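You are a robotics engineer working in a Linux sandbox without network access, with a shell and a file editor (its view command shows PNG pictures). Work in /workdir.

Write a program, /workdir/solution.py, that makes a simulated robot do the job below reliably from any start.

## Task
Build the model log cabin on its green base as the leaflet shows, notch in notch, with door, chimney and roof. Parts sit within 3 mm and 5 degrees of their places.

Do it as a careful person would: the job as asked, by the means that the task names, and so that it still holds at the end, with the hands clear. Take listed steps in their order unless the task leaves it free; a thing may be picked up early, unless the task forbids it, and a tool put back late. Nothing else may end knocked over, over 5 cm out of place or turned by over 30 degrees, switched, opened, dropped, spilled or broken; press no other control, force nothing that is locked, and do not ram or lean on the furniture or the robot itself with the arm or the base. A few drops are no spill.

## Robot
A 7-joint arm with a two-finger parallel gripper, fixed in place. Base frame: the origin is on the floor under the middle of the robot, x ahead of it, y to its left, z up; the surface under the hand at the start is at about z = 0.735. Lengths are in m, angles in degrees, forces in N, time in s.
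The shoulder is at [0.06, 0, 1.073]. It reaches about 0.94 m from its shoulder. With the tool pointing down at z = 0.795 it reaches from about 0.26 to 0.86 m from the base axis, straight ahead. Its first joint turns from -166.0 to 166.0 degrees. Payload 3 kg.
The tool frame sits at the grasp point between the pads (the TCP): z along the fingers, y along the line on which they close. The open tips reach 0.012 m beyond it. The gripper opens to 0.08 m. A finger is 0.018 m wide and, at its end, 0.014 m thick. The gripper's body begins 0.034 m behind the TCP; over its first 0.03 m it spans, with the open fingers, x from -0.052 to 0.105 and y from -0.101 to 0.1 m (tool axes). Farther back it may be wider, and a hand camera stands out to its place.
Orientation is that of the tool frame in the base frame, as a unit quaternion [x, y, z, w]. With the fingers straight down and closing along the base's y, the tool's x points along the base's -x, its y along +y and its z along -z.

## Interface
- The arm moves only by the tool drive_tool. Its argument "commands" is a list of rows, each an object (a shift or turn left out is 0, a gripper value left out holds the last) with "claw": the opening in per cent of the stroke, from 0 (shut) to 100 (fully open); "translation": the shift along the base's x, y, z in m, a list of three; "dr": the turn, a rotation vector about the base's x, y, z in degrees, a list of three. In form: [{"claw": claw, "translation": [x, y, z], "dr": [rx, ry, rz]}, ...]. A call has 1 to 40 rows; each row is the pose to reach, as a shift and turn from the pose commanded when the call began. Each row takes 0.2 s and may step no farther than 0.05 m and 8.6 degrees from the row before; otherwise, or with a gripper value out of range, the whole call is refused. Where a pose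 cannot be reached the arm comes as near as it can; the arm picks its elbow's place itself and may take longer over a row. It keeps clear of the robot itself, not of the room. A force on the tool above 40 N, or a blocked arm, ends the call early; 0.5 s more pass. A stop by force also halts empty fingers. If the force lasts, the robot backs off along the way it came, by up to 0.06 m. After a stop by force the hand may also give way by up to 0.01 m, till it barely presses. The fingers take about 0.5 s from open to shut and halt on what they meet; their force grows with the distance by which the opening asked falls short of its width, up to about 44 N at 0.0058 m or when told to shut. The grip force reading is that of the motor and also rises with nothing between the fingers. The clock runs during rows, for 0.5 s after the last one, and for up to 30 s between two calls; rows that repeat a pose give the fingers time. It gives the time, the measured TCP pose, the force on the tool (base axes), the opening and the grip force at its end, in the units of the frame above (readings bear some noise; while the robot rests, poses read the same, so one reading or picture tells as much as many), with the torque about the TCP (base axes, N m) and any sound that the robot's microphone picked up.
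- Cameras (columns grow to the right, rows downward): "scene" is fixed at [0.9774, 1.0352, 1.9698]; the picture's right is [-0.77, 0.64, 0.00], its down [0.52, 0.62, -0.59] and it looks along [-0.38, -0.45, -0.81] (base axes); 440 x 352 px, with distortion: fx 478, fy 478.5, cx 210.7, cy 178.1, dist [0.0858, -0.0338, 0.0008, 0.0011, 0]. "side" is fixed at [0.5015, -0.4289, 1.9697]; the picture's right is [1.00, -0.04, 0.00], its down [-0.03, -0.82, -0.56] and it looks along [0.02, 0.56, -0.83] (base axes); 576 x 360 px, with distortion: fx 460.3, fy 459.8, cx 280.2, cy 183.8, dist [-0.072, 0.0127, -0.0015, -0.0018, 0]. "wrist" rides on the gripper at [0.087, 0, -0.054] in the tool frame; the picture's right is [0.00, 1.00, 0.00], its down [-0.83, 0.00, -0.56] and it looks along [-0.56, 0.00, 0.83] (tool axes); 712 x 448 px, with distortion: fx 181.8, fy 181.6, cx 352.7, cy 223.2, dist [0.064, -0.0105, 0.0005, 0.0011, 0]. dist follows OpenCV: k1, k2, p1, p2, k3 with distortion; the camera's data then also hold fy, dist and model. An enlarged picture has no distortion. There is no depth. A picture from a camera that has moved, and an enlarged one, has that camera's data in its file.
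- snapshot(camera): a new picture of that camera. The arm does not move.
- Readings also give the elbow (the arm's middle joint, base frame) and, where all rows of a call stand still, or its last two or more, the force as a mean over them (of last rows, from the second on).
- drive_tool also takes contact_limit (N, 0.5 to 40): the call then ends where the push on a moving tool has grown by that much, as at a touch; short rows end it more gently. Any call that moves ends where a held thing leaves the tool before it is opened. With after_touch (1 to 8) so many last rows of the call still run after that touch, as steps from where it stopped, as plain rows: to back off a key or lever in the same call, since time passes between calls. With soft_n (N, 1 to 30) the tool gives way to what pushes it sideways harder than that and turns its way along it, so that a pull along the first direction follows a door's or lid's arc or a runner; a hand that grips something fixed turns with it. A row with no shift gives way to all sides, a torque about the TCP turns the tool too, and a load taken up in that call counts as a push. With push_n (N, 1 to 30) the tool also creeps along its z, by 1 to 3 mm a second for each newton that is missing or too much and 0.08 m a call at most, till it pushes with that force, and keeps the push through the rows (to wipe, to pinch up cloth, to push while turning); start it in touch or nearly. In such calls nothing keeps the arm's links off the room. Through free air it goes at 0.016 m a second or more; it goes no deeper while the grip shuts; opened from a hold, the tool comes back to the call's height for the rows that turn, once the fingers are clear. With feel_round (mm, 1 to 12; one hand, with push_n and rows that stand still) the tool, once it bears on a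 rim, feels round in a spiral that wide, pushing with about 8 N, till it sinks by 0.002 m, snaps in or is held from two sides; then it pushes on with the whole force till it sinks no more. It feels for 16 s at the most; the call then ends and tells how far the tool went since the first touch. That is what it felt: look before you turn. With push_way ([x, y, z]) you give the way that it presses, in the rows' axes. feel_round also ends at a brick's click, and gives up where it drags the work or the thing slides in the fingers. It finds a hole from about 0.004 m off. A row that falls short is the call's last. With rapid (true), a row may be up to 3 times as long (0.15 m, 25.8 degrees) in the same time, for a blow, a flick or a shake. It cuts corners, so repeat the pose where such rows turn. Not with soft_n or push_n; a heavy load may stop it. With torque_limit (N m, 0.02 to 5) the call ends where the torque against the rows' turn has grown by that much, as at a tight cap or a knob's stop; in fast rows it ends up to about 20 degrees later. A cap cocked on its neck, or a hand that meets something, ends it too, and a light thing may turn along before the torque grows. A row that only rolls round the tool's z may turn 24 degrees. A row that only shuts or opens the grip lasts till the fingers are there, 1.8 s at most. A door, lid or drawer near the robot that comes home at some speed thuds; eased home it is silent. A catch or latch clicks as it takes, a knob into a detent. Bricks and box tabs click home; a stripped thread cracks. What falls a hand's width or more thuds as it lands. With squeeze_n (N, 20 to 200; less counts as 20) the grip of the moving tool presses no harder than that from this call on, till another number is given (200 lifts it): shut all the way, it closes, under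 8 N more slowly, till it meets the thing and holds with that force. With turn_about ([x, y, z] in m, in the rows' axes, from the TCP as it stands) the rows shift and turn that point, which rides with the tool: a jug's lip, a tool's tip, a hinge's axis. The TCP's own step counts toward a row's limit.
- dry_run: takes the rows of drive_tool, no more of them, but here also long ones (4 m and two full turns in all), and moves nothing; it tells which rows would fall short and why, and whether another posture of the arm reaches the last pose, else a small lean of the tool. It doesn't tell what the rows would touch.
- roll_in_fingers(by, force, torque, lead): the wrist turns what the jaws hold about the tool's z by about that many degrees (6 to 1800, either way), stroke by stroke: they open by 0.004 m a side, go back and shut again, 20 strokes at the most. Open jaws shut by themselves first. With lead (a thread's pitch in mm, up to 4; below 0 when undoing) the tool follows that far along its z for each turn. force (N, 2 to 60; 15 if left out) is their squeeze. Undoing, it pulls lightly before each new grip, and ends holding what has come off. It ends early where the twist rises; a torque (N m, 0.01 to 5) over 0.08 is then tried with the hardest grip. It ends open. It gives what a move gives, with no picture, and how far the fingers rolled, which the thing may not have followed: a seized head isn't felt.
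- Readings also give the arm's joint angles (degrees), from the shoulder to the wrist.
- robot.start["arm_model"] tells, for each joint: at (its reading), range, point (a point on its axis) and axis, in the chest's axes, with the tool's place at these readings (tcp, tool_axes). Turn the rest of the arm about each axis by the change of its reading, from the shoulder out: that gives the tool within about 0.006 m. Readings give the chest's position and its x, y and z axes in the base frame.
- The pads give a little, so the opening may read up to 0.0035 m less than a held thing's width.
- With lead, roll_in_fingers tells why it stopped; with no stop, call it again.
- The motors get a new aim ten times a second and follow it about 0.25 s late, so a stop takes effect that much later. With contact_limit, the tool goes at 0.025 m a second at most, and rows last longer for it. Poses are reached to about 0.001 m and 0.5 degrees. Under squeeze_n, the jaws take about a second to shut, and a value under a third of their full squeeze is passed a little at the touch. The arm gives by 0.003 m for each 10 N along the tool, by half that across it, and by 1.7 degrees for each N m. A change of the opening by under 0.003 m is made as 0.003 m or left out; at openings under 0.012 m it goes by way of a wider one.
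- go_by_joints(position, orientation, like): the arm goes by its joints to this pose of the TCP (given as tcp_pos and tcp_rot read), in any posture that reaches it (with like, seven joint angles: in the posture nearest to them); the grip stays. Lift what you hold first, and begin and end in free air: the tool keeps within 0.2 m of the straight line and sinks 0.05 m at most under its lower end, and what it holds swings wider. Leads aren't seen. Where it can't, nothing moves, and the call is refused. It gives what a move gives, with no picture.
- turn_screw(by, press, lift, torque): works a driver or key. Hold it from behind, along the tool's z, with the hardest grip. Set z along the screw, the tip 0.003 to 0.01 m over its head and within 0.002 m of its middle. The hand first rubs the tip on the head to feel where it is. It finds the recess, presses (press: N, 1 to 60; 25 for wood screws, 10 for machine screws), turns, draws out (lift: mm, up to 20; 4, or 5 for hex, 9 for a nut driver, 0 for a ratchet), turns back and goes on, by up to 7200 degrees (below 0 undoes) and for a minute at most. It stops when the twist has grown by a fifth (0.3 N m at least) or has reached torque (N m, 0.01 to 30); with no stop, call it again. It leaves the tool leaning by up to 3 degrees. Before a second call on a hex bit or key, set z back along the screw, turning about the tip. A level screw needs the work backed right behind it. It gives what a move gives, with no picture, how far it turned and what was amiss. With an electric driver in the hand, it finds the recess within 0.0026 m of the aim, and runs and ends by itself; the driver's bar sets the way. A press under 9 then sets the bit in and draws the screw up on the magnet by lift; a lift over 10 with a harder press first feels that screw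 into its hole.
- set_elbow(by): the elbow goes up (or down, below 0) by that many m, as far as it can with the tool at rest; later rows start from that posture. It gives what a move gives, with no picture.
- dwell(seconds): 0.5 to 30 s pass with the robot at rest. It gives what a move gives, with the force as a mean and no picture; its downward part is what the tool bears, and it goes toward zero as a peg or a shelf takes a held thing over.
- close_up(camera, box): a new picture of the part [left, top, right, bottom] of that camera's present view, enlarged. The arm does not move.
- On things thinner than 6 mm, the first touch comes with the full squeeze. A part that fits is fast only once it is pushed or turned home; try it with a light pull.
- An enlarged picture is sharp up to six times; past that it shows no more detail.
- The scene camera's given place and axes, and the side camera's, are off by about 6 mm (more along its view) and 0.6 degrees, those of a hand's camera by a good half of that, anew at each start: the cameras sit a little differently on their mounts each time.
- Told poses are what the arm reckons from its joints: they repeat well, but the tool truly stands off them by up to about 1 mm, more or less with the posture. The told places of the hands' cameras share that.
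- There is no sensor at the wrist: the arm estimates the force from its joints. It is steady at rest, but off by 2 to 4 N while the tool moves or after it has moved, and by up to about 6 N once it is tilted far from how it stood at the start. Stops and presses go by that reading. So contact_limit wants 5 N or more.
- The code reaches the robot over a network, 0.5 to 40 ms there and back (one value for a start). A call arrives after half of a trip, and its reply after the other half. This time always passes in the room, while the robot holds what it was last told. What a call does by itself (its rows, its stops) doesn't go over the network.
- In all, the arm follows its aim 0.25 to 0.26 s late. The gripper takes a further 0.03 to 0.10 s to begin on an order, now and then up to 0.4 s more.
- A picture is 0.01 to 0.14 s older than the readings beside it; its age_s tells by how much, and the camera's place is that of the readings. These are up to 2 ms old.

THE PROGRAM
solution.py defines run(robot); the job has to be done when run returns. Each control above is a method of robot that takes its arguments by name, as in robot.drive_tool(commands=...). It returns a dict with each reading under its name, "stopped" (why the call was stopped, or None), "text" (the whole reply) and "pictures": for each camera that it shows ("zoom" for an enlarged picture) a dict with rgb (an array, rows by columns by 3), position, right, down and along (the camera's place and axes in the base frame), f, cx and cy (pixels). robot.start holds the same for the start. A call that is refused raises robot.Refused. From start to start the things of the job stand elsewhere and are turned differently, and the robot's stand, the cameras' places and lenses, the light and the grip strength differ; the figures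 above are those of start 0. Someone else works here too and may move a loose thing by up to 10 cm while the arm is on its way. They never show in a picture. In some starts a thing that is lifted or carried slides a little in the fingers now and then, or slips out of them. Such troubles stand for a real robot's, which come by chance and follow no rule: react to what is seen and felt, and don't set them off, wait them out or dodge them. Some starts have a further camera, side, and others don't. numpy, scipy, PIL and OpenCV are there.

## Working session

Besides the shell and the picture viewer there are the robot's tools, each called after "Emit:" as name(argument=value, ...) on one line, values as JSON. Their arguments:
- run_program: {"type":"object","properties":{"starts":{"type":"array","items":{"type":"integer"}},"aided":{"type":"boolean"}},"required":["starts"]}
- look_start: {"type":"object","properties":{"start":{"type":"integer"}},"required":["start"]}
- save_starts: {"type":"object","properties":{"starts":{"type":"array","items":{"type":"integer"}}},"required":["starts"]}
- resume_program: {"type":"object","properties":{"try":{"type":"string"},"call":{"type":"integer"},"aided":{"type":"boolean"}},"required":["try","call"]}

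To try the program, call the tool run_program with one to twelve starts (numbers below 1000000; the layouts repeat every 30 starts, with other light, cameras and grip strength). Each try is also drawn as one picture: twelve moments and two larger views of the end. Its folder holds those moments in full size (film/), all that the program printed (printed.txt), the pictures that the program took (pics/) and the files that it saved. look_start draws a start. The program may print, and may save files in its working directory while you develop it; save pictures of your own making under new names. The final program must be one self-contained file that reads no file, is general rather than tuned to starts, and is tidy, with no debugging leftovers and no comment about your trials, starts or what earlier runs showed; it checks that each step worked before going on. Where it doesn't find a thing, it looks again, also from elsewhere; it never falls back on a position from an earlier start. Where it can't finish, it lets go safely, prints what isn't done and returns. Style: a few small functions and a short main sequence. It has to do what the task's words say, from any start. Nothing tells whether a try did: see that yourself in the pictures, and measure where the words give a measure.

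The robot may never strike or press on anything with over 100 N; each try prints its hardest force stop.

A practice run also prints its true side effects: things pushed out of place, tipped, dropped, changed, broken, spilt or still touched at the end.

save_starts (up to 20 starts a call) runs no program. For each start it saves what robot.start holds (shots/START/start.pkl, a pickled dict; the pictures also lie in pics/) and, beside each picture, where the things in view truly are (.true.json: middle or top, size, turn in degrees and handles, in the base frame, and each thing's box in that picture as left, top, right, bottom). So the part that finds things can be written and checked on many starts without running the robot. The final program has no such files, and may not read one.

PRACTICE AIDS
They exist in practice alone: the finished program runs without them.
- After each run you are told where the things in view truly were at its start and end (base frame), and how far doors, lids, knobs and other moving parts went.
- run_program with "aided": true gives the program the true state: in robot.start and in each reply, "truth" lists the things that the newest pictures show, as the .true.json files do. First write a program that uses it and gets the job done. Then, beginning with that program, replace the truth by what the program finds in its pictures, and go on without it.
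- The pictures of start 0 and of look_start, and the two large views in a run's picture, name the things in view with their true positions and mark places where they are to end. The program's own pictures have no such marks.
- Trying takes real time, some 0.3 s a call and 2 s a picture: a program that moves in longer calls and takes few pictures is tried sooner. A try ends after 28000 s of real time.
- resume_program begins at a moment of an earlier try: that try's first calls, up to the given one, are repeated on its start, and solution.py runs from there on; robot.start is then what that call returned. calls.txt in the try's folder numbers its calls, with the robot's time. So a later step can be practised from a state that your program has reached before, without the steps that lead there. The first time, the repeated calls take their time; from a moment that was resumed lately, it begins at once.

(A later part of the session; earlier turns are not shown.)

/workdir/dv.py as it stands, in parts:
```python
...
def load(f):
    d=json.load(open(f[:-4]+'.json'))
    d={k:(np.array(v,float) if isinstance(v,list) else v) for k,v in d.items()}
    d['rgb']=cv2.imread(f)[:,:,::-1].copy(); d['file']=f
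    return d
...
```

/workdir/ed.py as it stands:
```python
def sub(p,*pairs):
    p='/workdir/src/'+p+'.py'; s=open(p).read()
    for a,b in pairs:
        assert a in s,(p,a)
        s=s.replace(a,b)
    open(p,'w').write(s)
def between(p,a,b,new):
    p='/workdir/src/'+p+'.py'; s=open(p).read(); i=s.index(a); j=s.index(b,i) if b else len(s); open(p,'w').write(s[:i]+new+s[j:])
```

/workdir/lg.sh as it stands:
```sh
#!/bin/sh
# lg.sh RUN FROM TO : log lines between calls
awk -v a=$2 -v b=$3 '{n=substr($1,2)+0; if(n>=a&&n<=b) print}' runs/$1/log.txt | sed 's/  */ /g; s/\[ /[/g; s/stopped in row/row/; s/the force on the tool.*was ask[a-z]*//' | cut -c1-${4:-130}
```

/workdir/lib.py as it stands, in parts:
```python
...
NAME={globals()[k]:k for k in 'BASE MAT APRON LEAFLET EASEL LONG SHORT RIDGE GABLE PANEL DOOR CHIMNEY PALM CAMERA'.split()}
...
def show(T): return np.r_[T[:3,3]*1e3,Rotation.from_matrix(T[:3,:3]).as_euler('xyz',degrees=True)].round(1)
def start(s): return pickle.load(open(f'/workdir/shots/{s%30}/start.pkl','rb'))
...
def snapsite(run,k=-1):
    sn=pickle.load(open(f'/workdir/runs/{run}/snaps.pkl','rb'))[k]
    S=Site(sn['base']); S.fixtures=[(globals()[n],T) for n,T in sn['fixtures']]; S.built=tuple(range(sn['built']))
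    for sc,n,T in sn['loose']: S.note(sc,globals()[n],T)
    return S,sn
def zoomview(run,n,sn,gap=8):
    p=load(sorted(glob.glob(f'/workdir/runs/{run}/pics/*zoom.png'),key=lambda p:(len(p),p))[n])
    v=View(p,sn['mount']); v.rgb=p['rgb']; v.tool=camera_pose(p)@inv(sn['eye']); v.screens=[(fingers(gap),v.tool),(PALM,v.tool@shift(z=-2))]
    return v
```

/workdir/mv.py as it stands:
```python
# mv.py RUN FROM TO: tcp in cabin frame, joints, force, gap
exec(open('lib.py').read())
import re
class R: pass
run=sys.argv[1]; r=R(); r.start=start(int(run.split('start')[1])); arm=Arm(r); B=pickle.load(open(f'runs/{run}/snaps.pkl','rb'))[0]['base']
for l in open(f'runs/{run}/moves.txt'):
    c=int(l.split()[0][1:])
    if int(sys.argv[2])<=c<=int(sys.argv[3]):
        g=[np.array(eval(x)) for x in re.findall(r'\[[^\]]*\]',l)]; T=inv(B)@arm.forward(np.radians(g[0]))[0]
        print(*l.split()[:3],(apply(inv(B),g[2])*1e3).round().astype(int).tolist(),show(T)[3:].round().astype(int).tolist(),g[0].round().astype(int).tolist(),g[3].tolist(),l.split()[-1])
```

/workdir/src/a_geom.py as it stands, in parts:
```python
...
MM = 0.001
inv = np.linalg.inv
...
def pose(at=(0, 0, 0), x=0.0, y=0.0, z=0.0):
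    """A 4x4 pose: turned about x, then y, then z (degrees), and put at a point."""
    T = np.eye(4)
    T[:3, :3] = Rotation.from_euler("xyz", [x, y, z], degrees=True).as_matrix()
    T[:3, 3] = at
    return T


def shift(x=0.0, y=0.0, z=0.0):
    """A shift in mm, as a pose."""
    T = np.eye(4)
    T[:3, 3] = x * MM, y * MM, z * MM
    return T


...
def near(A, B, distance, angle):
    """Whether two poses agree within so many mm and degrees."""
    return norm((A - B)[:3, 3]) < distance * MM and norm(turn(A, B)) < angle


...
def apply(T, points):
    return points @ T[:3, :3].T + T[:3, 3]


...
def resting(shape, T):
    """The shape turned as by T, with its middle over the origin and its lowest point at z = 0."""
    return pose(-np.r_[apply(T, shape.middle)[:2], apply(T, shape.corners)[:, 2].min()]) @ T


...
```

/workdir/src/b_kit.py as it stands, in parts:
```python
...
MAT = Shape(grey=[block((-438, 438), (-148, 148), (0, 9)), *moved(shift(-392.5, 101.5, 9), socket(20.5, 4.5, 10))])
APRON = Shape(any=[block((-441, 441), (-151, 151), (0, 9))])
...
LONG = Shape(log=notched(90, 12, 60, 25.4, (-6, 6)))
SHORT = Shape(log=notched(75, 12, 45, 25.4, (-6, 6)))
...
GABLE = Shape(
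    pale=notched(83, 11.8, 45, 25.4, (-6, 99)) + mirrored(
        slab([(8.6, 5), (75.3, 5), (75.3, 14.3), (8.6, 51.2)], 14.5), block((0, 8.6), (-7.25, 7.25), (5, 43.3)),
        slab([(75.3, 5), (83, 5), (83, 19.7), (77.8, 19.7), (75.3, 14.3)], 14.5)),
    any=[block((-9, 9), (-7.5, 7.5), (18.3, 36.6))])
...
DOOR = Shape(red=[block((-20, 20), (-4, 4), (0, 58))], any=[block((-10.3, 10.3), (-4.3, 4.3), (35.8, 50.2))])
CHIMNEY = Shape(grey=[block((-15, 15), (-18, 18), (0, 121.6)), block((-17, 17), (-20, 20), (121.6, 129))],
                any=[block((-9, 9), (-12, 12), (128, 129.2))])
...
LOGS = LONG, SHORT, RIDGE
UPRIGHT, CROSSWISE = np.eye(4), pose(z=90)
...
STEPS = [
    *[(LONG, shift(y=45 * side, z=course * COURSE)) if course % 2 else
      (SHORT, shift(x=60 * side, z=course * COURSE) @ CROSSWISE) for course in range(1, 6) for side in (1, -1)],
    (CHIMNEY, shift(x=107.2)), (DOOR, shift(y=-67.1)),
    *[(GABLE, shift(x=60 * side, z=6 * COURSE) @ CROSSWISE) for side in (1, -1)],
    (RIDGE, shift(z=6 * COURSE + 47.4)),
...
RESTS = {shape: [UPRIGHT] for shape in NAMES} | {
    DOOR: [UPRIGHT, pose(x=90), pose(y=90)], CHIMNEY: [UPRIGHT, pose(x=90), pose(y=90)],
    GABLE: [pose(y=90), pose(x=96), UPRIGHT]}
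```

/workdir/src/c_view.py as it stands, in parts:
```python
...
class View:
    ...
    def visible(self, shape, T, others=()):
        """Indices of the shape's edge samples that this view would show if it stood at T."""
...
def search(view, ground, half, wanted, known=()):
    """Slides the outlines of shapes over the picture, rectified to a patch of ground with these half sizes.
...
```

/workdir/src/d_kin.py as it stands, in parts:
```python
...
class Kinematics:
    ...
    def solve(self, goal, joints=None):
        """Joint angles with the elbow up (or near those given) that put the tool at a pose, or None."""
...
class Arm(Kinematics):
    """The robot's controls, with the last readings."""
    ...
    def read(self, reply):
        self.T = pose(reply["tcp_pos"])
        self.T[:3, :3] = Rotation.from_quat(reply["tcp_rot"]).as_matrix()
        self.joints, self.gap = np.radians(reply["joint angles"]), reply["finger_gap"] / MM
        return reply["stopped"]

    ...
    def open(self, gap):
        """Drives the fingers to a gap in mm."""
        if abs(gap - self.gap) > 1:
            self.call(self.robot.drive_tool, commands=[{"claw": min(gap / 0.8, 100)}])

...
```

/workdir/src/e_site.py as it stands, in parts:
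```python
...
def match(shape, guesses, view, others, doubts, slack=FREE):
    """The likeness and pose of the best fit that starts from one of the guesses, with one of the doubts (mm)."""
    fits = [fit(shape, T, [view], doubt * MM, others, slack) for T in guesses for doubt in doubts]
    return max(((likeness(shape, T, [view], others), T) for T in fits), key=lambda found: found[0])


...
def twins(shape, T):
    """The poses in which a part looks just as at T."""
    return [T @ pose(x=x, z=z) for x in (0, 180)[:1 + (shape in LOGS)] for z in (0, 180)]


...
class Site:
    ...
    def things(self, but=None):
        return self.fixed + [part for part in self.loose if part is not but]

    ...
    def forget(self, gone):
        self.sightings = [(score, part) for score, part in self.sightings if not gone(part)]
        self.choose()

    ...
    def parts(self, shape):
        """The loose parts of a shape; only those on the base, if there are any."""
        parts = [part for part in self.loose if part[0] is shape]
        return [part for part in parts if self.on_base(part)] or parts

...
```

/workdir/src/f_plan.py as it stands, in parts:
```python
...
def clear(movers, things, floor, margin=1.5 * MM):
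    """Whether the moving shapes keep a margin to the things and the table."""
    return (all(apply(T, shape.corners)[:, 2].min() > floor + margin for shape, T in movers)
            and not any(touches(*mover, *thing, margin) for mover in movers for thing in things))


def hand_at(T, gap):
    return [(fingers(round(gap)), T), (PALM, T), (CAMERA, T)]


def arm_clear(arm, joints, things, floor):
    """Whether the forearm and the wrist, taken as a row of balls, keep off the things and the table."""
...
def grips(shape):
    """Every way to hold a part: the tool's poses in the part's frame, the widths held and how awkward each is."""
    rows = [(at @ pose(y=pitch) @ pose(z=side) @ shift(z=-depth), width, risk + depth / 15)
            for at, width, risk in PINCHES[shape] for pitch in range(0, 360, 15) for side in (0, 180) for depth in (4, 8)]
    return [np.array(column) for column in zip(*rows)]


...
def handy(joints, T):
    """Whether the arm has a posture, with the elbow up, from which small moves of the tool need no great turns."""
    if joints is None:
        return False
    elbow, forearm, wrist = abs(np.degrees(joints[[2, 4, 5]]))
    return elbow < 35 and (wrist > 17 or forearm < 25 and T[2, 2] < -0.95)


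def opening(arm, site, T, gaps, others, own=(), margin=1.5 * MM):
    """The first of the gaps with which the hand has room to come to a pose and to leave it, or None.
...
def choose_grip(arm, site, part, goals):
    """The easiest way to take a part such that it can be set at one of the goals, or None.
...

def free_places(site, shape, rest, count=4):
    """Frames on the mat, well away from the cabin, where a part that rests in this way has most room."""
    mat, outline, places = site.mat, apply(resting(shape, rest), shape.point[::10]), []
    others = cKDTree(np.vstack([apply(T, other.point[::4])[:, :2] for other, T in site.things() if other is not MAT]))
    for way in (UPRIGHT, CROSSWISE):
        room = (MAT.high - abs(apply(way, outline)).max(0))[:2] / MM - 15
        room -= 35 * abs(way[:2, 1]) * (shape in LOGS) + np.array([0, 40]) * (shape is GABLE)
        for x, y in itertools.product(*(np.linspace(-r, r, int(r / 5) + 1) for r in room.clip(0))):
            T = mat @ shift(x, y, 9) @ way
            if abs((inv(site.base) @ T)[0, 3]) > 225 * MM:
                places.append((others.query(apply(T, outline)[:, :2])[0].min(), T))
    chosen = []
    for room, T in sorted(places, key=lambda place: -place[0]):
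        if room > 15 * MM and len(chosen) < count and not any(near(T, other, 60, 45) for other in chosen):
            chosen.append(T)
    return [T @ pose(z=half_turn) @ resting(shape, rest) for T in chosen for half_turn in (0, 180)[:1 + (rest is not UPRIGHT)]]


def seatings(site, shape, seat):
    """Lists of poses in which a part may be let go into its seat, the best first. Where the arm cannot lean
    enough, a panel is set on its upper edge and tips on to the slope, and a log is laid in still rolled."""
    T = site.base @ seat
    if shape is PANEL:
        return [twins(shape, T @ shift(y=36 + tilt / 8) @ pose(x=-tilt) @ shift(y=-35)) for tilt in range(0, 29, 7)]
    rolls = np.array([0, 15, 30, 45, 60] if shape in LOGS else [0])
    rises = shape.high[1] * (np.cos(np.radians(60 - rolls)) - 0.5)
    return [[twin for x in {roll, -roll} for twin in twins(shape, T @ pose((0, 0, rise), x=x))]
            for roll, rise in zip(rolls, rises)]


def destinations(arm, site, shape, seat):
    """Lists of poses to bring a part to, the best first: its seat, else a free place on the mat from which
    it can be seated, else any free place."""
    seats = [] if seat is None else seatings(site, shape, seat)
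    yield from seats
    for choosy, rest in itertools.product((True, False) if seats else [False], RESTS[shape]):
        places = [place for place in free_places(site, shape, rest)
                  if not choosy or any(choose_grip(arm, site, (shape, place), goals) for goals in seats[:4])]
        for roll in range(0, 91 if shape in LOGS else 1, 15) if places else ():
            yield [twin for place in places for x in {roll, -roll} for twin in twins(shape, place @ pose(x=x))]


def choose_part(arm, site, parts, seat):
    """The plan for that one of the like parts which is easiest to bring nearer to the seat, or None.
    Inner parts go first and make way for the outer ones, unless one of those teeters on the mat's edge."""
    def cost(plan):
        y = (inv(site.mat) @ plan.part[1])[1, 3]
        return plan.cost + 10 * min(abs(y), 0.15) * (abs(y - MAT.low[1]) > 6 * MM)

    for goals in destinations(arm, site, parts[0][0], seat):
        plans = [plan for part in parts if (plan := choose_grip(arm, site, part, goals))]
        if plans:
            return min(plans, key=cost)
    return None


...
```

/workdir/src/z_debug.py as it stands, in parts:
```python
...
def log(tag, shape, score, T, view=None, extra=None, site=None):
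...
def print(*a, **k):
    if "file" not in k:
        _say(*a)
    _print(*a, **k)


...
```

```bash
cd /workdir && cat > t63.py <<'E'
exec(open('lib.py').read())
class R: pass
run=sys.argv[1]; r=R(); r.start=start(int(run.split('start')[1])); arm=Arm(r)
n=len(pickle.load(open(f'runs/{run}/snaps.pkl','rb')))
S,sn=snapsite(run,min(n-1,12)); B=S.base; S.built=tuple(range(12)); S.forget(lambda p:p[0] in (LONG,SHORT,DOOR,CHIMNEY))
print(show(B),[(NAME[a],show(inv(B)@b)[[0,1,5]].round().astype(int).tolist()) for a,b in S.loose])
def why(T,g,part,o):
    if not clear(hand_at(T,g),[],S.floor): return 'floor'
    w=[NAME[x[0]] for x in [part,*o,(APRON,S.mat)] if not clear(hand_at(T,g),[x],-9)]
    if w: return w[0]
    q=arm.solve(T)
    if q is None: return 'ik'
    if not handy(q,T): return 'handy'
    if not arm_clear(arm,q,o,S.floor): return 'arm:'+','.join(NAME[x[0]] for x in o if not arm_clear(arm,q,[x],-9))
    return 'ok' if opening(arm,S,T,[g],o,[part]) else 'other'
poses,widths,awk=grips(GABLE)
for part in S.parts(GABLE):
    res=collections.defaultdict(collections.Counter)
    for j in np.flatnonzero(widths>20):
        T=part[1]@poses[j]; l=np.degrees(np.arccos(-T[2,2]))
        if l<65: res[(widths[j],int(np.sign(poses[j][0,3])),int(round(np.degrees(np.arcsin(-poses[j][0,2]))/15)*15))][why(T,widths[j]+7,part,S.things(part))]+=1
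    print(show(inv(B)@part[1]))
    for k in sorted(res):
        if k[1]*k[2]>0 and abs(k[2])>=30: print('  ',k,dict(res[k]))
E
python t63.py 047_start72 | cut -c1-200
```

```text
[531.3 499.1 762.   -0.    0.  -45.2] [('GABLE', [252, 54, -180]), ('RIDGE', [24, -236, 166]), ('PANEL', [441, -95, 162]), ('PANEL', [-458, -54, 162]), ('GABLE', [251, 117, -179])]
[ 252.2   53.7   -6.3   95.5    0.1 -179.5]
   (np.float64(31.5), -1, -60) {'floor': 12}
   (np.float64(31.5), -1, -45) {'MAT': 5, 'floor': 6, 'ik': 1}
   (np.float64(31.5), -1, -30) {'MAT': 9, 'ik': 2, 'floor': 1}
   (np.float64(31.5), 1, 30) {'BASE': 6, 'MAT': 4, 'LONG': 1, 'floor': 1}
   (np.float64(31.5), 1, 45) {'floor': 6, 'BASE': 6}
   (np.float64(31.5), 1, 60) {'floor': 12}
   (np.float64(63.0), -1, -60) {'floor': 12}
   (np.float64(63.0), -1, -45) {'GABLE': 5, 'floor': 7}
   (np.float64(63.0), -1, -30) {'GABLE': 5, 'floor': 4, 'MAT': 3}
   (np.float64(63.0), 1, 30) {'floor': 4, 'BASE': 3, 'GABLE': 5}
   (np.float64(63.0), 1, 45) {'floor': 7, 'GABLE': 5}
   (np.float64(63.0), 1, 60) {'floor': 12}
[ 251.4  116.6  -14.5   96.2   -0.4 -179.4]
   (np.float64(31.5), -1, -60) {'floor': 12}
   (np.float64(31.5), -1, -45) {'floor': 11, 'MAT': 1}
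   (np.float64(31.5), -1, -30) {'floor': 11, 'MAT': 1}
   (np.float64(31.5), 1, 30) {'floor': 10, 'MAT': 2}
   (np.float64(31.5), 1, 45) {'floor': 11, 'MAT': 1}
   (np.float64(31.5), 1, 60) {'floor': 12}
   (np.float64(63.0), -1, -60) {'floor': 12}
   (np.float64(63.0), -1, -45) {'floor': 12}
   (np.float64(63.0), -1, -30) {'floor': 12}
   (np.float64(63.0), 1, 30) {'floor': 12}
   (np.float64(63.0), 1, 45) {'floor': 12}
   (np.float64(63.0), 1, 60) {'floor': 12}
```

```bash
cd /workdir && cat > t64.py <<'E'
import re,glob,sys
for d in sorted(sum([glob.glob(f'runs/{r}_start*') for r in sys.argv[1:]],[])):
    L=open(d+'/log.txt').read().splitlines(); ev=[]; n=0; fallen=False
    for l in L:
        w=l.split()
        if w[1]=='seated': n+=1
        if 'Trying again' in l and len(ev)<5: ev.append(f"{n}:{l.split('again: ')[1][:32]}")
        m=re.search(r'(sight|shows) gable \S+ \[([^\]]*)\]',l)
        if m and not fallen:
            v=list(map(float,m[2].split()))
            if m[1]=='sight' and 40<abs(v[3])<140: fallen=True; ev.append(f'**FALLEN at {n} {v[:2]}')
    if fallen: print(d[5:],*ev,sep=' | ')
E
python t64.py 038 039 040 046 | cut -c1-260; ls -d runs/038* runs/039* runs/040* runs/046* | wc -l
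```

```text
039_start6 | 1:stopped in row 3: the force on t | 7:stopped in row 2: the force on t | 7:the short log slipped out of the | 11:stopped in row 2: the force on t | 14:the door slipped out of the fing | **FALLEN at 16 [252.0, 51.0]
046_start43 | 2:the short log slipped out of the | 5:the ridge pole is not where it w | 5:the ridge pole is not where it w | 9:the long log slipped out of the  | 9:the ridge pole is not where it w | **FALLEN at 14 [252.3, 55.6]
046_start62 | 5:the long log is not where it was | 13:the gable is not where it was | 13:the gable is not where it was | 13:the gable is not where it was | **FALLEN at 13 [251.5, 58.0]
046_start65 | 6:the long log slipped out of the  | 11:a gable has moved | 11:the chimney does not go down | **FALLEN at 13 [252.4, 57.0] | 15:the gable slipped out of the fin
046_start66 | 5:the long log slipped out of the  | 6:the long log slipped out of the  | 14:the gable slipped out of the fin | **FALLEN at 14 [257.5, 64.1] | 15:the gable is not where it was
046_start68 | 2:the short log slipped out of the | 3:the short log slipped out of the | 6:the short log slipped out of the | 7:the short log is not where it wa | 14:the gable is not where it was | **FALLEN at 14 [252.5, 55.1]
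42
```

```bash
cd /workdir && for s in 62 65 68 43; do echo == $s; grep -E "gable|take|Trying|!" runs/046_start$s/log.txt | sed 's/  */ /g; s/\[ /[/g' | awk '{ if ($2=="take") printf "%s:%s(%s,%s) ", $1,$3,$(NF-11),$(NF-10); else print "\n" substr($0,1,75) }' | grep -v '^$' | head -16; done
```

```text
== 62
c34 ! drive_tool stopped in row 15: the force on the tool changed by as muc
c35 gable 0.65 [251.7 31. -6. 2. 0.2 0.3]
c35 gable 0.56 [251.4 83.7 -6. 6.5 0.3 0.2]
c40:long([-228.1,-169.1) c63:long(97.9,0.9) c84:ridge([31.7,-165.4) c105:short([252.5,-169.8) c125:short(-120.,-2.9) 
c148 Trying again: the long log is not where it was
c158:long(-119.6,-2.9) c180:long([-226.9,-19.5) c203:short([309.4,-74.6) c229:short(-20.1,-2.3) c253:long(19.1,-2.5) c274:long(-69.8,-3.2) 
c294 shows gable 0.67 [251.7 31. -6. 2. 0.2 0.3] pic77
c294:chimney([428.3,28.8) c315:door([-380.,48.5) 
c337 sight gable 0.14 [259.2 82. -8.3 -5.8 11.1 16.9] pic86
c337 Trying again: the gable is not where it was
c382 sight gable 0.26 [75.8 44.2 61. -7.6 11.6 -88.1] pic101
c382 Trying again: the gable is not where it was
c422 sight gable 0.21 [20.4 60.4 103.8 -30. 31.6 -13.6] pic116
c422 Trying again: the gable is not where it was
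c460 sight gable 0.69 [251.5 58. -7. 81. -0.3 179.5] pic129
c460:gable(75.7,6.6) 
== 65
c41 ! drive_tool stopped in row 14: the force on the tool changed by as muc
c42 gable 0.6 [252.6 80.4 -6. 1.6 -0.1 -0.3]
c42 gable 0.66 [252.7 30.2 -6.2 1.5 -0.1 -0. ]
c48:long([-228.1,-169.9) c72:long(-2.6,-178.5) 
c83 ! drive_tool stopped in row 4: the force on the tool changed by as much
c90:long(16.3,179.1) c109:short([252.2,-170.6) c129:short(-120.5,-2.) c152:long(30.,-2.3) c172:long(-19.7,-1.8) 
c176 ! drive_tool stopped in row 4: the held thing left the tool; the comma
c176 Trying again: the long log slipped out of the fingers
c186:long(-69.7,-1.9) c209:short(2.,-170.3) 
c231 shows gable 0.79 [252.7 30.2 -6.2 1.5 -0.1 -0. ] pic64
c231:short(-20.4,-2.) c256:long([-311.2,148.1) c279:long([-227.1,-19.7) 
c299 shows gable 0.16 [252.6 80.4 -6. 1.6 -0.1 -0.3] pic80
c299 shows gable 0.06 [252.7 30.2 -6.2 1.5 -0.1 -0. ] pic80
c299 Trying again: a gable has moved
c337:chimney([378.4,68.4) 
c347 ! drive_tool stopped in row 2: the force on the tool changed by as muc
== 68
c32 ! drive_tool stopped in row 17: the force on the tool changed by as muc
c33 gable 0.71 [252.8 29.8 -6.1 -0.1 0.1 0. ]
c33 gable 0.63 [252.7 80.1 -6.1 0.7 -0. -0.1]
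c38:long([-228.3,-170.2) c59:long(167.2,-11.4) c81:short([252.2,-170.8) 
c85 ! drive_tool stopped in row 4: the held thing left the tool; the comman
c85 Trying again: the short log slipped out of the fingers
c102:short(-72.6,1.7) 
c125 shows gable 0.83 [252.8 29.8 -6.1 -0.1 0.1 0. ] pic34
c125:short([183.8,-20.4) 
c129 ! drive_tool stopped in row 4: the held thing left the tool; the comma
c129 Trying again: the short log slipped out of the fingers
c144:short([183.5,-20.2) c167:long([-227.8,79.8) c187:long([-227.9,-120.1) c207:short(-120.,14.) 
c214 ! drive_tool stopped in row 6: the held thing left the tool; the comma
c214 Trying again: the short log slipped out of the fingers
c226:short(-1.5,178.8) 
c250 Trying again: the short log is not where it was
== 43
c32 ! drive_tool stopped in row 17: the force on the tool changed by as muc
c33 gable 0.73 [252.3 30. -6. 0.5 0.2 0.1]
c33 gable 0.66 [252.1 80.7 -6.1 1.8 -0. -0.2]
c38:long([-227.8,-170.1) c62:long(1.8,-170.3) c83:short([252.3,-170.2) 
c90 ! drive_tool stopped in row 13: the held thing left the tool; the comma
c90 Trying again: the short log slipped out of the fingers
c103:short(-191.6,-2.4) c123:short(-120.3,-2.3) c144:long(29.7,-2.3) 
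c162 Trying again: the ridge pole is not where it was
c191 Trying again: the ridge pole is not where it was
c240:long([-227.8,-20.) 
c262 shows gable 0.82 [252.1 29.6 -6.1 -0.1 0.3 0. ] pic77
c262:short(-20.3,-2.5) c283:short(-71.8,1.6) c307:long(-120.2,-2.) c329:long([-227.7,-69.9) 
c333 ! drive_tool stopped in row 4: the held thing left the tool; the comma
c333 Trying again: the long log slipped out of the fingers
c368 Trying again: the ridge pole is not where it was
c415 Trying again: the ridge pole is not where it was
```

```bash
cd /workdir && cat > t65.py <<'E'
exec(open('lib.py').read())
import re
for run in sys.argv[1:]:
    S,sn=snapsite(run,0); G=sorted(S.parts(GABLE),key=lambda p:(inv(S.base)@p[1])[1,3])
    pic={}
    for l in open(f'runs/{run}/log.txt'):
        m=re.search(r'^c(\d+) (\w+) (\w+).*pic(\d+)',l)
        if m: pic.setdefault(int(m[4]),f'c{m[1]}:{m[2]}-{m[3]}')
    out=[]; bad=0
    for n in sorted(pic):
        if n<12: continue
        v=zoomview(run,n,sn,25); sc=[]
        for g in G:
            vis=len(v.visible(*g,[])); 
            sc.append(match(GABLE,[g[1]],v,[],(1,))[0] if vis>150 else -1)
        if max(sc)>=0:
            out.append(f'{pic[n]} {sc[0]:.2f},{sc[1]:.2f}')
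            bad=bad+1 if max(sc)<.3 else 0
            if bad>2: break
    print('==',run,*out[-9:],sep='\n  ')
E
python t65.py 046_start62 046_start65 > tmp/a.txt 2>&1 & python t65.py 046_start68 046_start43 046_start66; wait; cat tmp/a.txt
```

```text
==
  046_start68
  c301:shows-short 0.43,0.30
  c354:load-chimney -1.00,0.61
  c359:load-chimney 0.73,0.49
  c392:sight-gable 0.70,0.78
  c398:load-gable 0.75,0.13
  c403:load-gable 0.77,0.08
  c418:shows-long -1.00,0.16
  c421:sight-gable 0.09,0.06
  c426:load-gable 0.06,0.06
==
  046_start43
  c509:sight-chimney 0.68,0.57
  c514:load-chimney 0.75,0.64
  c708:load-door -1.00,0.23
  c714:seated-door -1.00,0.16
  c831:sight-gable 0.80,0.74
  c836:load-gable 0.82,0.04
  c840:load-gable 0.18,0.11
  c846:shows-long -1.00,0.06
  c850:sight-gable 0.01,0.13
==
  046_start66
  c273:sight-short 0.67,0.35
  c278:sight-short 0.59,-1.00
  c289:load-short 0.40,0.30
  c295:shows-short -1.00,0.45
  c350:load-chimney 0.59,0.48
  c384:sight-gable 0.63,0.71
  c402:sight-gable 0.05,0.07
  c405:sight-gable 0.08,-1.00
  c408:sight-gable 0.06,-1.00
==
  046_start62
  c228:sight-short 0.67,-1.00
  c239:load-short 0.37,0.36
  c245:shows-short -1.00,0.48
  c293:sight-chimney 0.71,0.22
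  c294:shows-gable 0.78,0.17
  c299:load-chimney 0.78,0.33
  c337:sight-gable 0.01,0.05
  c382:sight-gable 0.05,0.14
  c460:sight-gable 0.01,0.11
==
  046_start65
  c218:load-short -1.00,0.49
  c228:sight-short 0.60,0.48
  c230:sight-short 0.81,0.47
  c231:shows-gable 0.79,0.60
  c236:load-short 0.83,0.39
  c247:shows-short 0.68,0.63
  c298:sight-chimney -1.00,0.15
  c299:shows-gable 0.05,0.19
  c337:sight-chimney -1.00,0.16
```

```bash
cd /workdir && ./lg.sh 046_start43 828 850 110| grep -v shows; python mv.py 046_start43 830 850; ./lg.sh 046_start68 390 422 110| grep -v shows; python mv.py 046_start68 392 421
```

```text
c831 sight gable 0.65 [252.1 79.8 -6.4 -0.1 0.1 -0. ] pic261
c831 take gable 1.01 [216.2 79.9 22.7 179.9 0.1 -0. ] [-36. 0. 29. 180. 0. 0.] 
c836 load gable 0.59 [252.1 79. 33.1 -0.2 0.1 0.1] [0.1 0.3 0.4 0.1 0. 0. ] pic262
c840 load gable 0.64 [59.7 -0. 98.3 -0.5 -0.2 -90.2] [-0. -0.4 -0.1 -0.4 -0. 0. ] pic263
c840 base 0.54 [0.2 0.3 0.2 0. 0. -0. ] [0.4 0.3 0.2 -0. -0. 0. ] pic263
c843 down gable 0 [60. 0.6 74.9 -0.1 0.2 -89.7] [-0.3 0.4 -1. -0.1 -0.2 -0.3] 
c843 down gable 0 [60. 0.6 74.9 -0.1 0.2 -89.7] [-0.3 0.4 -1. -0.1 -0.2 -0.3] 
c846 base 0.54 [-0. 0.4 -0. -0. 0. 0. ] [-0.2 0.1 -0.2 -0. -0. 0. ] pic264
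c846 seated gable 0.65 [60.1 -0. 73.4 -0.1 -0. -89.5] [0.4 0.1 -0.4 -0.1 -0. 0.5] pic264
c850 sight gable 0.34 [252.2 53.5 2. 10.5 2. -1.1] pic265
c850 Trying again: the gable is not where it was
c830 drive 1787.3 [215, 80, 83] [-180, 0, 0] [31, 48, 3, 81, -3, 51, -100] [-0.1, -2.3, 0.9] 0.0304
c832 drive 1788.4 [217, 80, 58] [-180, 0, 0] [31, 50, 3, 80, -2, 50, -100] [0.6, 0.8, 0.6] 0.0304
c833 drive 1790.5 [215, 79, 22] [180, 0, 0] [31, 54, 3, 78, -3, 48, -100] [0.7, -1.8, -1.0] 0.0304
c834 drive 1791.4 [215, 79, 22] [180, 0, 0] [31, 54, 3, 78, -3, 48, -100] [0.9, -1.7, -0.9] 0.0141
c835 drive 1792.8 [216, 79, 63] [180, 0, 0] [32, 50, 2, 80, -2, 51, -101] [0.7, -1.8, -0.1] 0.0141
c837 drive 1794.8 [216, 79, 198] [180, 0, 0] [31, 39, 3, 78, -2, 64, -101] [-0.4, -1.1, -1.4] 0.0141
c838 drive 1800.2 [60, 36, 199] [-180, 0, -90] [54, 28, -10, 97, 5, 56, -3] [1.0, -0.7, -0.5] 0.0141
c839 drive 1801.5 [60, 36, 127] [180, 0, -90] [53, 34, -8, 98, 6, 49, -3] [-0.1, 1.0, -1.8] 0.0141
c841 drive 1802.8 [60, 36, 129] [-180, 0, -90] [54, 34, -9, 98, 6, 49, -2] [0.4, -1.1, -1.2] 0.0141
c842 drive 1804.3 [61, 36, 109] [-180, 0, -90] [54, 35, -10, 99, 7, 46, -4] [2.6, 0.8, -0.9] 0.0141
c843 drive 1805.6 [60, 37, 104] [-180, 0, -90] [54, 36, -9, 99, 7, 46, -4] [2.4, 0.9, 0.8] 0.0141
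c844 drive 1806.5 [60, 37, 104] [-180, 0, -90] [54, 36, -9, 99, 7, 46, -4] [2.4, 0.9, 1.4] 0.0338
c845 drive 1807.8 [60, 37, 164] [-180, 0, -90] [54, 30, -10, 98, 6, 52, -3] [0.8, 0.2, 1.4] 0.0338
c847 drive 1815.4 [60, 37, 164] [-180, 0, -90] [54, 31, -10, 98, 6, 52, -3] [0.8, 0.1, 1.5] 0.03
c848 go_by 1818.6 [253, 29, 164] [-179, 0, 0] [28, 33, 2, 93, -1, 53, -105] [0.0, 0.3, 1.6] 0.03
c849 drive 1819.9 [252, 29, 89] [-180, 0, 0] [29, 40, 1, 94, 0, 46, -106] [0.4, -0.4, 0.2] 0.03
c392 sight gable 0.67 [252.2 79.4 -6.3 0.2 -0. -0.1] pic96
c393 take gable 0.85 [288.2 79.2 22.7 -179.8 -0. -0.1] [36. 0. 29. 180. 0. 0.] 
c398 load gable 0.46 [251.7 81.2 33.6 1.3 0. -1. ] [-0.4 -0.3 0.9 1.1 -0.2 0.9] pic98
c403 load gable 0.52 [58.6 -1.2 101.5 -1.1 0.6 -89.7] [1.4 0.2 -2.2 -1.3 -0.9 -0.9] pic99
c403 base 0.55 [0.3 -0.2 0.7 -0. -0. -0.2] [0.4 -0.9 0.2 -0. 0. -0.1] pic99
c406 down gable 0 [60. 0.4 76.5 0. 0.2 -90.1] [-0.6 0.3 -1.9 -0. -0.2 -0.1] 
c409 down gable 0 [60. 0.4 76.1 -0.2 0.3 -90.3] [-0.6 0.3 -1.5 -0.2 -0.3 0.1] 
c410 down gable 0.7 [60.1 -0.7 76.4 0. 0.2 -90. ] [0.5 0.1 -1.7 0. -0.2 -0.2] 
c411 down gable -0.7 [60.4 0.9 76.2 0. 0.2 -90.1] [-1.2 -0.1 -1.6 -0. -0.2 -0.1] 
c412 down gable 1.4 [60. -1.2 76.3 0. 0.2 -90.1] [0.9 0.3 -1.6 -0. -0.2 -0.1] 
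c413 down gable -1.4 [60.4 1.4 76. 0.1 0.1 -90.1] [-1.7 -0.1 -1.5 0.1 -0.1 -0.1] 
c414 down gable 2.1 [60.2 -2.4 76.1 0.1 0.1 -90.1] [2. 0.1 -1.5 0.1 -0.1 -0.1] 
c415 down gable -2.1 [60.4 2.1 76. 0.1 0.1 -90.1] [-2.4 -0.1 -1.5 0.1 -0.1 -0.1] 
c418 base 0.51 [0.6 0.2 0.9 -0. -0. -0.2] [0.3 0.4 0.2 -0. 0. -0. ] pic100
c418 seated gable 0.58 [60.9 3.1 73.8 0.3 -0.2 -90.2] [-3.2 0.3 -0.9 0.3 -0.2 0. ] pic100
c421 sight gable 0.64 [60.8 3.1 73.1 0. 0. -90.2] pic101
c421 take gable 0.84 [60.9 39.1 102.1 -180. 0. -90.2] [-36. 0. 29. 180. 0. 0.] 
c394 drive 691.5 [288, 78, 58] [-180, 0, 0] [24, 38, 0, 103, 0, 39, -111] [0.5, 0.0, -0.7] 0.0307
c395 drive 693.6 [288, 79, 23] [-180, 0, 0] [24, 42, 1, 102, 0, 36, -110] [0.1, -0.2, -0.3] 0.0307
c396 drive 694.5 [288, 80, 24] [-180, 0, 0] [24, 42, 0, 102, -1, 36, -110] [-0.1, 0.4, -1.4] 0.014
c397 drive 695.9 [288, 80, 63] [-180, 0, 0] [24, 37, 1, 103, -1, 40, -110] [-0.5, -0.3, -3.4] 0.014
c399 drive 699.6 [289, 80, 199] [-180, 0, 0] [24, 24, 0, 101, 0, 54, -110] [-0.1, 0.0, -2.5] 0.014
c400 drive 703.0 [162, 38, 204] [180, 1, -44] [36, 12, -1, 119, 1, 49, -57] [1.8, 0.1, -2.3] 0.014
c401 drive 706.2 [59, -36, 199] [179, 0, -89] [43, 0, 2, 136, 2, 44, -2] [1.8, -0.7, -1.7] 0.014
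c402 drive 707.6 [59, -37, 129] [179, 0, -90] [43, 9, 2, 138, 1, 34, -1] [0.7, -1.4, -1.5] 0.014
c404 drive 711.4 [61, -36, 127] [180, -1, -90] [43, 9, 2, 137, 0, 35, 0] [1.2, -0.5, -2.1] 0.014
c405 drive 712.9 [60, -36, 108] [-180, -1, -90] [43, 12, 2, 138, -1, 32, 1] [0.4, -1.2, -1.6] 0.014
c406 drive 714.3 [60, -35, 104] [-180, -1, -90] [43, 12, 2, 137, -1, 31, 1] [0.7, 0.1, 1.5] 0.014
c407 drive 715.2 [60, -36, 107] [-180, -2, -90] [43, 12, 2, 137, -1, 33, 1] [1.9, -1.0, -2.6] 0.014
c408 drive 716.1 [60, -36, 108] [-180, -1, -90] [43, 12, 2, 137, -1, 32, 1] [1.8, -0.8, -2.1] 0.014
c409 drive 717.5 [60, -35, 104] [180, -1, -90] [43, 12, 2, 137, -1, 31, 1] [1.1, -0.6, 1.5] 0.014
c410 drive 719.2 [60, -36, 104] [-180, -1, -90] [43, 12, 2, 138, -1, 31, 1] [1.2, -1.0, 0.5] 0.014
c411 drive 720.9 [60, -34, 104] [-180, -1, -90] [46, 12, -1, 137, 0, 31, 0] [1.1, -1.8, 2.7] 0.014
c412 drive 722.7 [60, -36, 104] [-180, -1, -90] [46, 12, -1, 138, 0, 31, 0] [0.9, -1.0, 2.4] 0.014
c413 drive 724.4 [60, -34, 104] [-180, -1, -90] [46, 13, -1, 137, 0, 31, 0] [1.0, -0.6, 1.9] 0.014
c414 drive 726.1 [60, -38, 104] [-180, -1, -90] [46, 12, -1, 138, 0, 31, 0] [0.8, -1.3, 0.1] 0.014
c415 drive 727.9 [60, -33, 104] [-180, -1, -90] [46, 13, -1, 137, 0, 32, 0] [-0.3, -2.0, 2.8] 0.014
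c416 drive 728.8 [60, -33, 102] [-180, -1, -90] [46, 13, -1, 136, 0, 32, 0] [0.8, 0.2, -0.5] 0.034
c417 drive 730.0 [60, -32, 163] [-180, -1, -90] [46, 6, 0, 135, 0, 40, 0] [1.2, -1.6, -1.9] 0.034
c419 drive 735.5 [60, -32, 163] [-180, -1, -90] [46, 6, 0, 135, 0, 40, 0] [1.2, -1.7, -1.8] 0.03
c420 go_by 736.7 [61, 40, 163] [-180, 0, -90] [45, 15, 0, 121, 0, 44, 0] [1.2, -0.8, -2.8] 0.03
```

```bash
cd /workdir && python t63.py 047_start69 | head -1 | cut -c1-250; cat > t66.py <<'E'
exec(open('t63.py').read().split('for part in S.parts')[0])
part=max(S.parts(GABLE),key=lambda p:(inv(B)@p[1])[1,3]); print(show(inv(B)@S.fixtures[1][1]),show(inv(B)@S.mat))
S.forget(lambda p:p[0] is GABLE and p is not part)
res=collections.defaultdict(collections.Counter)
for j in np.flatnonzero(widths>20):
    T=part[1]@poses[j]; l=np.degrees(np.arccos(-T[2,2]))
    if l<35 and poses[j][1,3]>0.009: res[tuple((poses[j][:3,3]*1e3).round().astype(int)[[0]])][why(T,widths[j]+7,part,S.things(part))]+=1
for k in sorted(res): print(k,dict(res[k]))
import cProfile,pstats
S,sn=snapsite(run,12 if n>12 else n-1); S.built=tuple(range(12)); S.forget(lambda p:p[0] in (LONG,SHORT,DOOR,CHIMNEY))
cProfile.run('choose_part(arm,S,S.parts(GABLE),STEPS[12][1])','tmp/prof'); pstats.Stats('tmp/prof').sort_stats('cumtime').print_stats(16)
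E
python t66.py 047_start69 | tail -n +2 | cut -c1-170 | grep -v '^$'; sed -n '/^class Shape/,$p' src/a_geom.py
```

```text
[494.8 464.4 762.7   0.   -0.  -44.9] [('RIDGE', [-275, -98, 0]), ('GABLE', [253, 51, 180]), ('PANEL', [-486, -122, 61]), ('PANEL', [440, -164, 115]), ('GABLE', [254, 112, 180])]
[  0.3 144.  -27.1  -0.    0.   -0.6] [ 11.9 -49.  -27.   -0.    0.   -0.1]
(np.int64(-82),) {'MAT': 1, 'floor': 1}
(np.int64(-80),) {'MAT': 2}
(np.int64(-78),) {'ik': 2}
(np.int64(-76),) {'MAT': 2}
(np.int64(-74),) {'floor': 1, 'MAT': 1}
(np.int64(-13),) {'floor': 2}
(np.int64(-11),) {'ik': 2}
(np.int64(-9),) {'ik': 2}
(np.int64(-7),) {'EASEL': 2}
(np.int64(-5),) {'floor': 2}
(np.int64(5),) {'floor': 2}
(np.int64(7),) {'ik': 2}
(np.int64(9),) {'EASEL': 2}
(np.int64(11),) {'EASEL': 2}
(np.int64(13),) {'floor': 2}
(np.int64(74),) {'MAT': 1, 'floor': 1}
(np.int64(76),) {'EASEL': 2}
(np.int64(78),) {'EASEL': 2}
(np.int64(80),) {'EASEL': 2}
(np.int64(82),) {'floor': 1, 'MAT': 1}
Sat Jan  2 05:41:01 2027    tmp/prof
         25279401 function calls (25254050 primitive calls) in 33.788 seconds
   Ordered by: cumulative time
   List reduced from 240 to 16 due to restriction <16>
   ncalls  tottime  percall  cumtime  percall filename:lineno(function)
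        1    0.000    0.000   33.803   33.803 {built-in method builtins.exec}
        1    0.000    0.000   33.803   33.803 <string>:1(<module>)
        1    0.000    0.000   33.803   33.803 /workdir/src/f_plan.py:136(choose_part)
       28    0.048    0.002   33.299    1.189 /workdir/src/f_plan.py:80(choose_grip)
    11605    0.034    0.000   33.162    0.003 /workdir/src/f_plan.py:54(opening)
17207/2413    0.100    0.000   32.675    0.014 {built-in method builtins.any}
        5    0.001    0.000   31.560    6.312 /workdir/src/f_plan.py:124(destinations)
    10375    0.043    0.000   31.392    0.003 /workdir/src/f_plan.py:87(<lambda>)
       40    0.001    0.000   31.057    0.776 /workdir/src/f_plan.py:131(<genexpr>)
    20421    0.024    0.000   24.162    0.001 /workdir/src/f_plan.py:57(room)
    20421    0.028    0.000   23.874    0.001 /workdir/src/f_plan.py:9(clear)
   723746    0.323    0.000   23.405    0.000 /workdir/src/f_plan.py:12(<genexpr>)
   709365    6.205    0.000   23.082    0.000 /workdir/src/a_geom.py:175(touches)
25918/15372    0.027    0.000   21.480    0.001 {built-in method builtins.all}
     1696    0.004    0.000   13.266    0.008 /workdir/src/f_plan.py:67(<genexpr>)
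      865    0.001    0.000   13.266    0.015 {built-in method builtins.next}
class Shape:
    """A union of convex solids, given as lists of corner points under the names of their paints."""

    def __init__(self, **paints):
        self.paints, self.planes, samples, names = paints, [], [], []
        for name, solids in paints.items():
            hulls = [ConvexHull(corners) for corners in solids]
            planes = [np.unique(h.equations.round(7), axis=0) for h in hulls]
            samples.append(self.bare(np.vstack([self.edge_samples(h) for h in hulls]), planes))
            names += [name] * len(samples[-1])
            self.planes += planes
        self.point, self.tangent, self.n1, self.n2 = np.vstack(samples).transpose(1, 0, 2)
        self.paint = np.array([list(PAINTS).index(name) for name in names])
        self.sharp = np.sum(self.n1 * self.n2, axis=1) < 0.9
        self.inner = self.point - 3 * MM * unit(self.n1 + self.n2)
        self.corners = np.vstack([corners for solids in paints.values() for corners in solids])
        self.low, self.high = self.corners.min(0), self.corners.max(0)
        self.middle, self.radius = (self.low + self.high) / 2, norm(self.high - self.low) / 2

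    @staticmethod
    def edge_samples(hull):
        """Rows of (point, tangent, the two faces' normals) along the edges of a hull."""
        rows = []
        for i, (triangle, neighbours) in enumerate(zip(hull.simplices, hull.neighbors)):
            for k, j in enumerate(neighbours):
                n1, n2 = hull.equations[[i, j], :3]
                a, b = hull.points[np.delete(triangle, k)]
                if i < j and n1 @ n2 < 0.9999:
                    count = int(norm(b - a) / (2.5 * MM)) + 1
                    along = a + (b - a) * (np.arange(count)[:, None] + 0.5) / count
                    rows.append(np.stack(np.broadcast_arrays(along, unit(b - a), n1, n2), axis=1))
        return np.vstack(rows)

    def bare(self, edges, planes):
        """The samples that are still edges, outer or inner ones, when the solids are joined."""
        point, _, n1, n2 = edges.transpose(1, 0, 2)
        out, side = 0.2 * MM * unit(n1 + n2), 0.2 * MM * unit(n1 - n2)
        first, second, both = (self.distance(point + probe, planes) > 0
                               for probe in (0.35 * out + side, 0.35 * out - side, 2 * out))
        edges[~first, 2] *= -1
        edges[~second, 3] *= -1
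        return edges[first & second | (first ^ second) & ~both]

    def distance(self, points, planes=None):
        """About how far points (in the shape's frame) lie outside it; below 0 inside."""
        return np.min([(points @ p[:, :3].T + p[:, 3]).max(-1) for p in planes or self.planes], axis=0)

    def hides(self, points, eye):
        """Which points (in the shape's frame) it hides from the eye."""
        hidden = np.zeros(len(points), bool)
        for p in self.planes:
            outside = points @ p[:, :3].T + p[:, 3] + 0.15 * MM
            slope = (eye - points) @ p[:, :3].T + 1e-12
            cut = -outside / slope
            hidden |= np.where(slope < 0, cut, 0).max(1).clip(0) < np.where(slope > 0, cut, 1).min(1).clip(None, 1)
        return hidden

    def outline(self, eye):
        """Indices of the edge samples that show from the eye (in the shape's frame)."""
        facing1, facing2 = (np.sum(n * (eye - self.point), axis=1) > 0 for n in (self.n1, self.n2))
        index = np.flatnonzero((facing1 ^ facing2) | (facing1 & self.sharp))
        return index[~self.hides(self.point[index], eye)]


def touches(a, A, b, B, margin):
    """Whether shape a at pose A comes within the margin of shape b at pose B."""
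    if norm(apply(A, a.middle) - apply(B, b.middle)) > a.radius + b.radius + margin:
        return False
    for one, other, T in ((a, b, inv(B) @ A), (b, a, inv(A) @ B)):
        points = apply(T, one.point)
        points = points[np.all((points > other.low - margin) & (points < other.high + margin), axis=1)]
        if len(points) and other.distance(points).min() < margin:
            return True
    return False


def resting(shape, T):
    """The shape turned as by T, with its middle over the origin and its lowest point at z = 0."""
    return pose(-np.r_[apply(T, shape.middle)[:2], apply(T, shape.corners)[:, 2].min()]) @ T


# How well a Lab colour suits each paint: 0 or less not at all, 1 or more fully.
PAINTS = {
    "log": lambda L, a, b: np.minimum((a - 4) / 10, (b - 0.6 * a) / 6),
    "red": lambda L, a, b: np.minimum((a - 10) / 10, (1.3 * a - b) / 6),
    "green": lambda L, a, b: (-a - 3) / 6,
    "pale": lambda L, a, b: (b - 2) / 8,
    "grey": lambda L, a, b: (24 - np.hypot(a, b)) / 10,
    "paper": lambda L, a, b: (28 - np.hypot(a, b)) / 8,
    "any": lambda L, a, b: np.ones_like(a),
}
```

```bash
cd /workdir && python - <<'E'
from ed import *
between('f_plan','def free_places','def seatings','''def free_places(site, shape, rest):
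    """Poses on the mat, well away from the cabin and the edges, where a part that rests in this way has most room."""
    mat, outline, places, chosen = site.mat, apply(resting(shape, rest), shape.point[::10]), [], []
    others = cKDTree(np.vstack([apply(T, other.point[::4])[:, :2] for other, T in site.things() if other is not MAT]))
    ways = [pose(z=yaw) for yaw in range(0, 180, 45 if shape is GABLE else 90)]
    for way in ways:
        room = (MAT.high - abs(apply(way, outline)).max(0))[:2] / MM - 15
        room -= 35 * abs(way[:2, 1]) * (shape in LOGS) + np.array([0, 40]) * (shape is GABLE)
        for x, y in itertools.product(*(np.linspace(-r, r, int(r / 5) + 1) for r in room.clip(0))):
            T = mat @ shift(x, y, 9) @ way
            if abs((inv(site.base) @ T)[0, 3]) > 225 * MM:
                places.append((others.query(apply(T, outline)[:, :2])[0].min(), T))
    for room, T in sorted(places, key=lambda place: -place[0]):
        if room > 15 * MM and len(chosen) < len(ways) ** 2 and not any(near(T, other, 70, 30) for other in chosen):
            chosen.append(T)
    return [T @ pose(z=half_turn) @ resting(shape, rest) for T in chosen for half_turn in (0, 180)[:1 + (rest is not UPRIGHT)]]


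''')
between('f_plan','def destinations','def choose_part','''def destinations(arm, site, shape, seat):
    """Lists of poses to bring a part to, the best first: its seat, else a free place on the mat from which
    it can be brought to one of the better poses, else any free place."""
    seats = [] if seat is None else seatings(site, shape, seat)
    yield from seats
    onward = seats[:4]
    for choosy, rest in itertools.product((True, False) if seats else [False], RESTS[shape]):
        places = [place for place in free_places(site, shape, rest)
                  if not choosy or any(choose_grip(arm, site, (shape, place), goals) for goals in onward)]
        for roll in range(0, 91 if shape in LOGS else 1, 15) if places else ():
            onward.append([twin for place in places for x in {roll, -roll} for twin in twins(shape, place @ pose(x=x))])
            yield onward[-1]


''')
sub('f_plan','''    Inner parts go first and make way for the outer ones, unless one of those teeters on the mat's edge."""
    def cost(plan):
        y = (inv(site.mat) @ plan.part[1])[1, 3]
        return plan.cost + 10 * min(abs(y), 0.15) * (abs(y - MAT.low[1]) > 6 * MM)
'''.join(['','']) and ('''    Inner parts go first and make way for the outer ones, unless one of those teeters on the mat's edge."""
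    def cost(plan):
        y = (inv(site.mat) @ plan.part[1])[1, 3]
        return plan.cost + 10 * min(abs(y), 0.15) * (abs(y - MAT.low[1]) > 6 * MM)
''','''    Inner logs go first and make way for the outer ones; of other parts, which may topple off the mat, the outer."""
    def cost(plan):
        y = (inv(site.mat) @ plan.part[1])[1, 3]
        teetering = abs(y - MAT.low[1]) < 6 * MM
        return plan.cost + min(abs(y), 0.15) * (10 if plan.part[0] in LOGS and not teetering else -10)
'''))
E
sed -i 's/    print(.==.,run,/    print("==",run,/' t62.py
timeout 560 python t62.py 047_start69 047_start70 047_start72 2>&1 | cut -c1-200 > tmp/a.txt & timeout 560 python t62.py 047_start82 047_start85 047_start87  2>&1 | cut -c1-200; wait; cat tmp/a.txt
```

```text
== 047_start82 [('GABLE', [252, 55, -6, 95, 0, 180]), ('GABLE', [252, 116, -14, 95, 0, 179])]
   [252.3  54.8] grip [-80, 8, 4, -90, 0, -165] w 31.5 lean 16 75 -> [-240, -129, 65, -126, 90, -36]  c4.4 65s
   [-240.1 -129.4] grip [-23, 0, 30, 180, -45, 0] w 14.5 lean 45 45 -> [60, 0, 74, 0, 0, -90]  c2.9 1s
   [252.3 116.4] grip [-78, 11, 4, -90, 0, 180] w 31.5 lean 5 90 -> [-240, -129, 65, -126, 90, -36]  c5.0 69s
   [-240.1 -129.4] grip [-3, 0, 34, 180, -45, 0] w 14.5 lean 45 45 -> [-60, 0, 74, 0, 0, -90]  c2.6 0s
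== 047_start85 [('GABLE', [253, 54, -7, 94, 0, 180]), ('GABLE', [254, 118, -16, 95, 0, -180])]
   [252.9  53.8] grip [-80, 8, 4, -90, 0, -165] w 31.5 lean 16 75 -> [244, -28, 65, 172, 90, -144]  c4.4 73s
   [244.3 -27.9] grip [-23, 0, 30, 180, -45, 0] w 14.5 lean 45 45 -> [60, 0, 74, 0, 0, -90]  c2.9 1s
   [253.6 117.5] grip [-78, 11, 4, -90, 0, 180] w 31.5 lean 5 90 -> [234, -103, 65, -98, 90, -144]  c5.1 77s
   [ 234.4 -102.6] grip [-3, 0, 34, 180, -45, 0] w 14.5 lean 45 45 -> [-60, 0, 74, 0, 0, -90]  c2.5 0s
== 047_start87 [('GABLE', [252, 79, -6, -1, 0, 180]), ('GABLE', [254, 21, -5, 85, 1, -4])]
   [251.8  79.3] grip [36, 0, 29, 180, 0, 180] w 14.5 lean 1 0 -> [60, 0, 74, 0, 0, 90]  c0.9 1s
   [254.3  21.2] grip [-9, 4, 20, -90, 0, 180] w 63.0 lean 5 90 -> [-342, -129, 65, -69, 90, 66]  c3.9 93s
   [-342.3 -128.8] grip [-3, 0, 34, 180, -45, 0] w 14.5 lean 45 45 -> [-60, 0, 74, 0, 0, -90]  c2.9 0s
```

```bash
cd /workdir; cat tmp/a.txt; ps aux | grep -c "t62.py"; grep -n "def choose_part" -A 16 src/f_plan.py
```

```text
1
138:def choose_part(arm, site, parts, seat):
139-    """The plan for that one of the like parts which is easiest to bring nearer to the seat, or None.
140-    Inner logs go first and make way for the outer ones; of other parts, which may topple off the mat, the outer."""
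141-    def cost(plan):
142-        y = (inv(site.mat) @ plan.part[1])[1, 3]
143-        teetering = abs(y - MAT.low[1]) < 6 * MM
144-        return plan.cost + min(abs(y), 0.15) * (10 if plan.part[0] in LOGS and not teetering else -10)
145-
146-    for goals in destinations(arm, site, parts[0][0], seat):
147-        plans = [plan for part in parts if (plan := choose_grip(arm, site, part, goals))]
148-        if plans:
149-            return min(plans, key=cost)
150-    return None
151-
152-
153-def choose_goal(arm, site, seat):
154-    """The best pose to which the part in the hand can be brought."""
```

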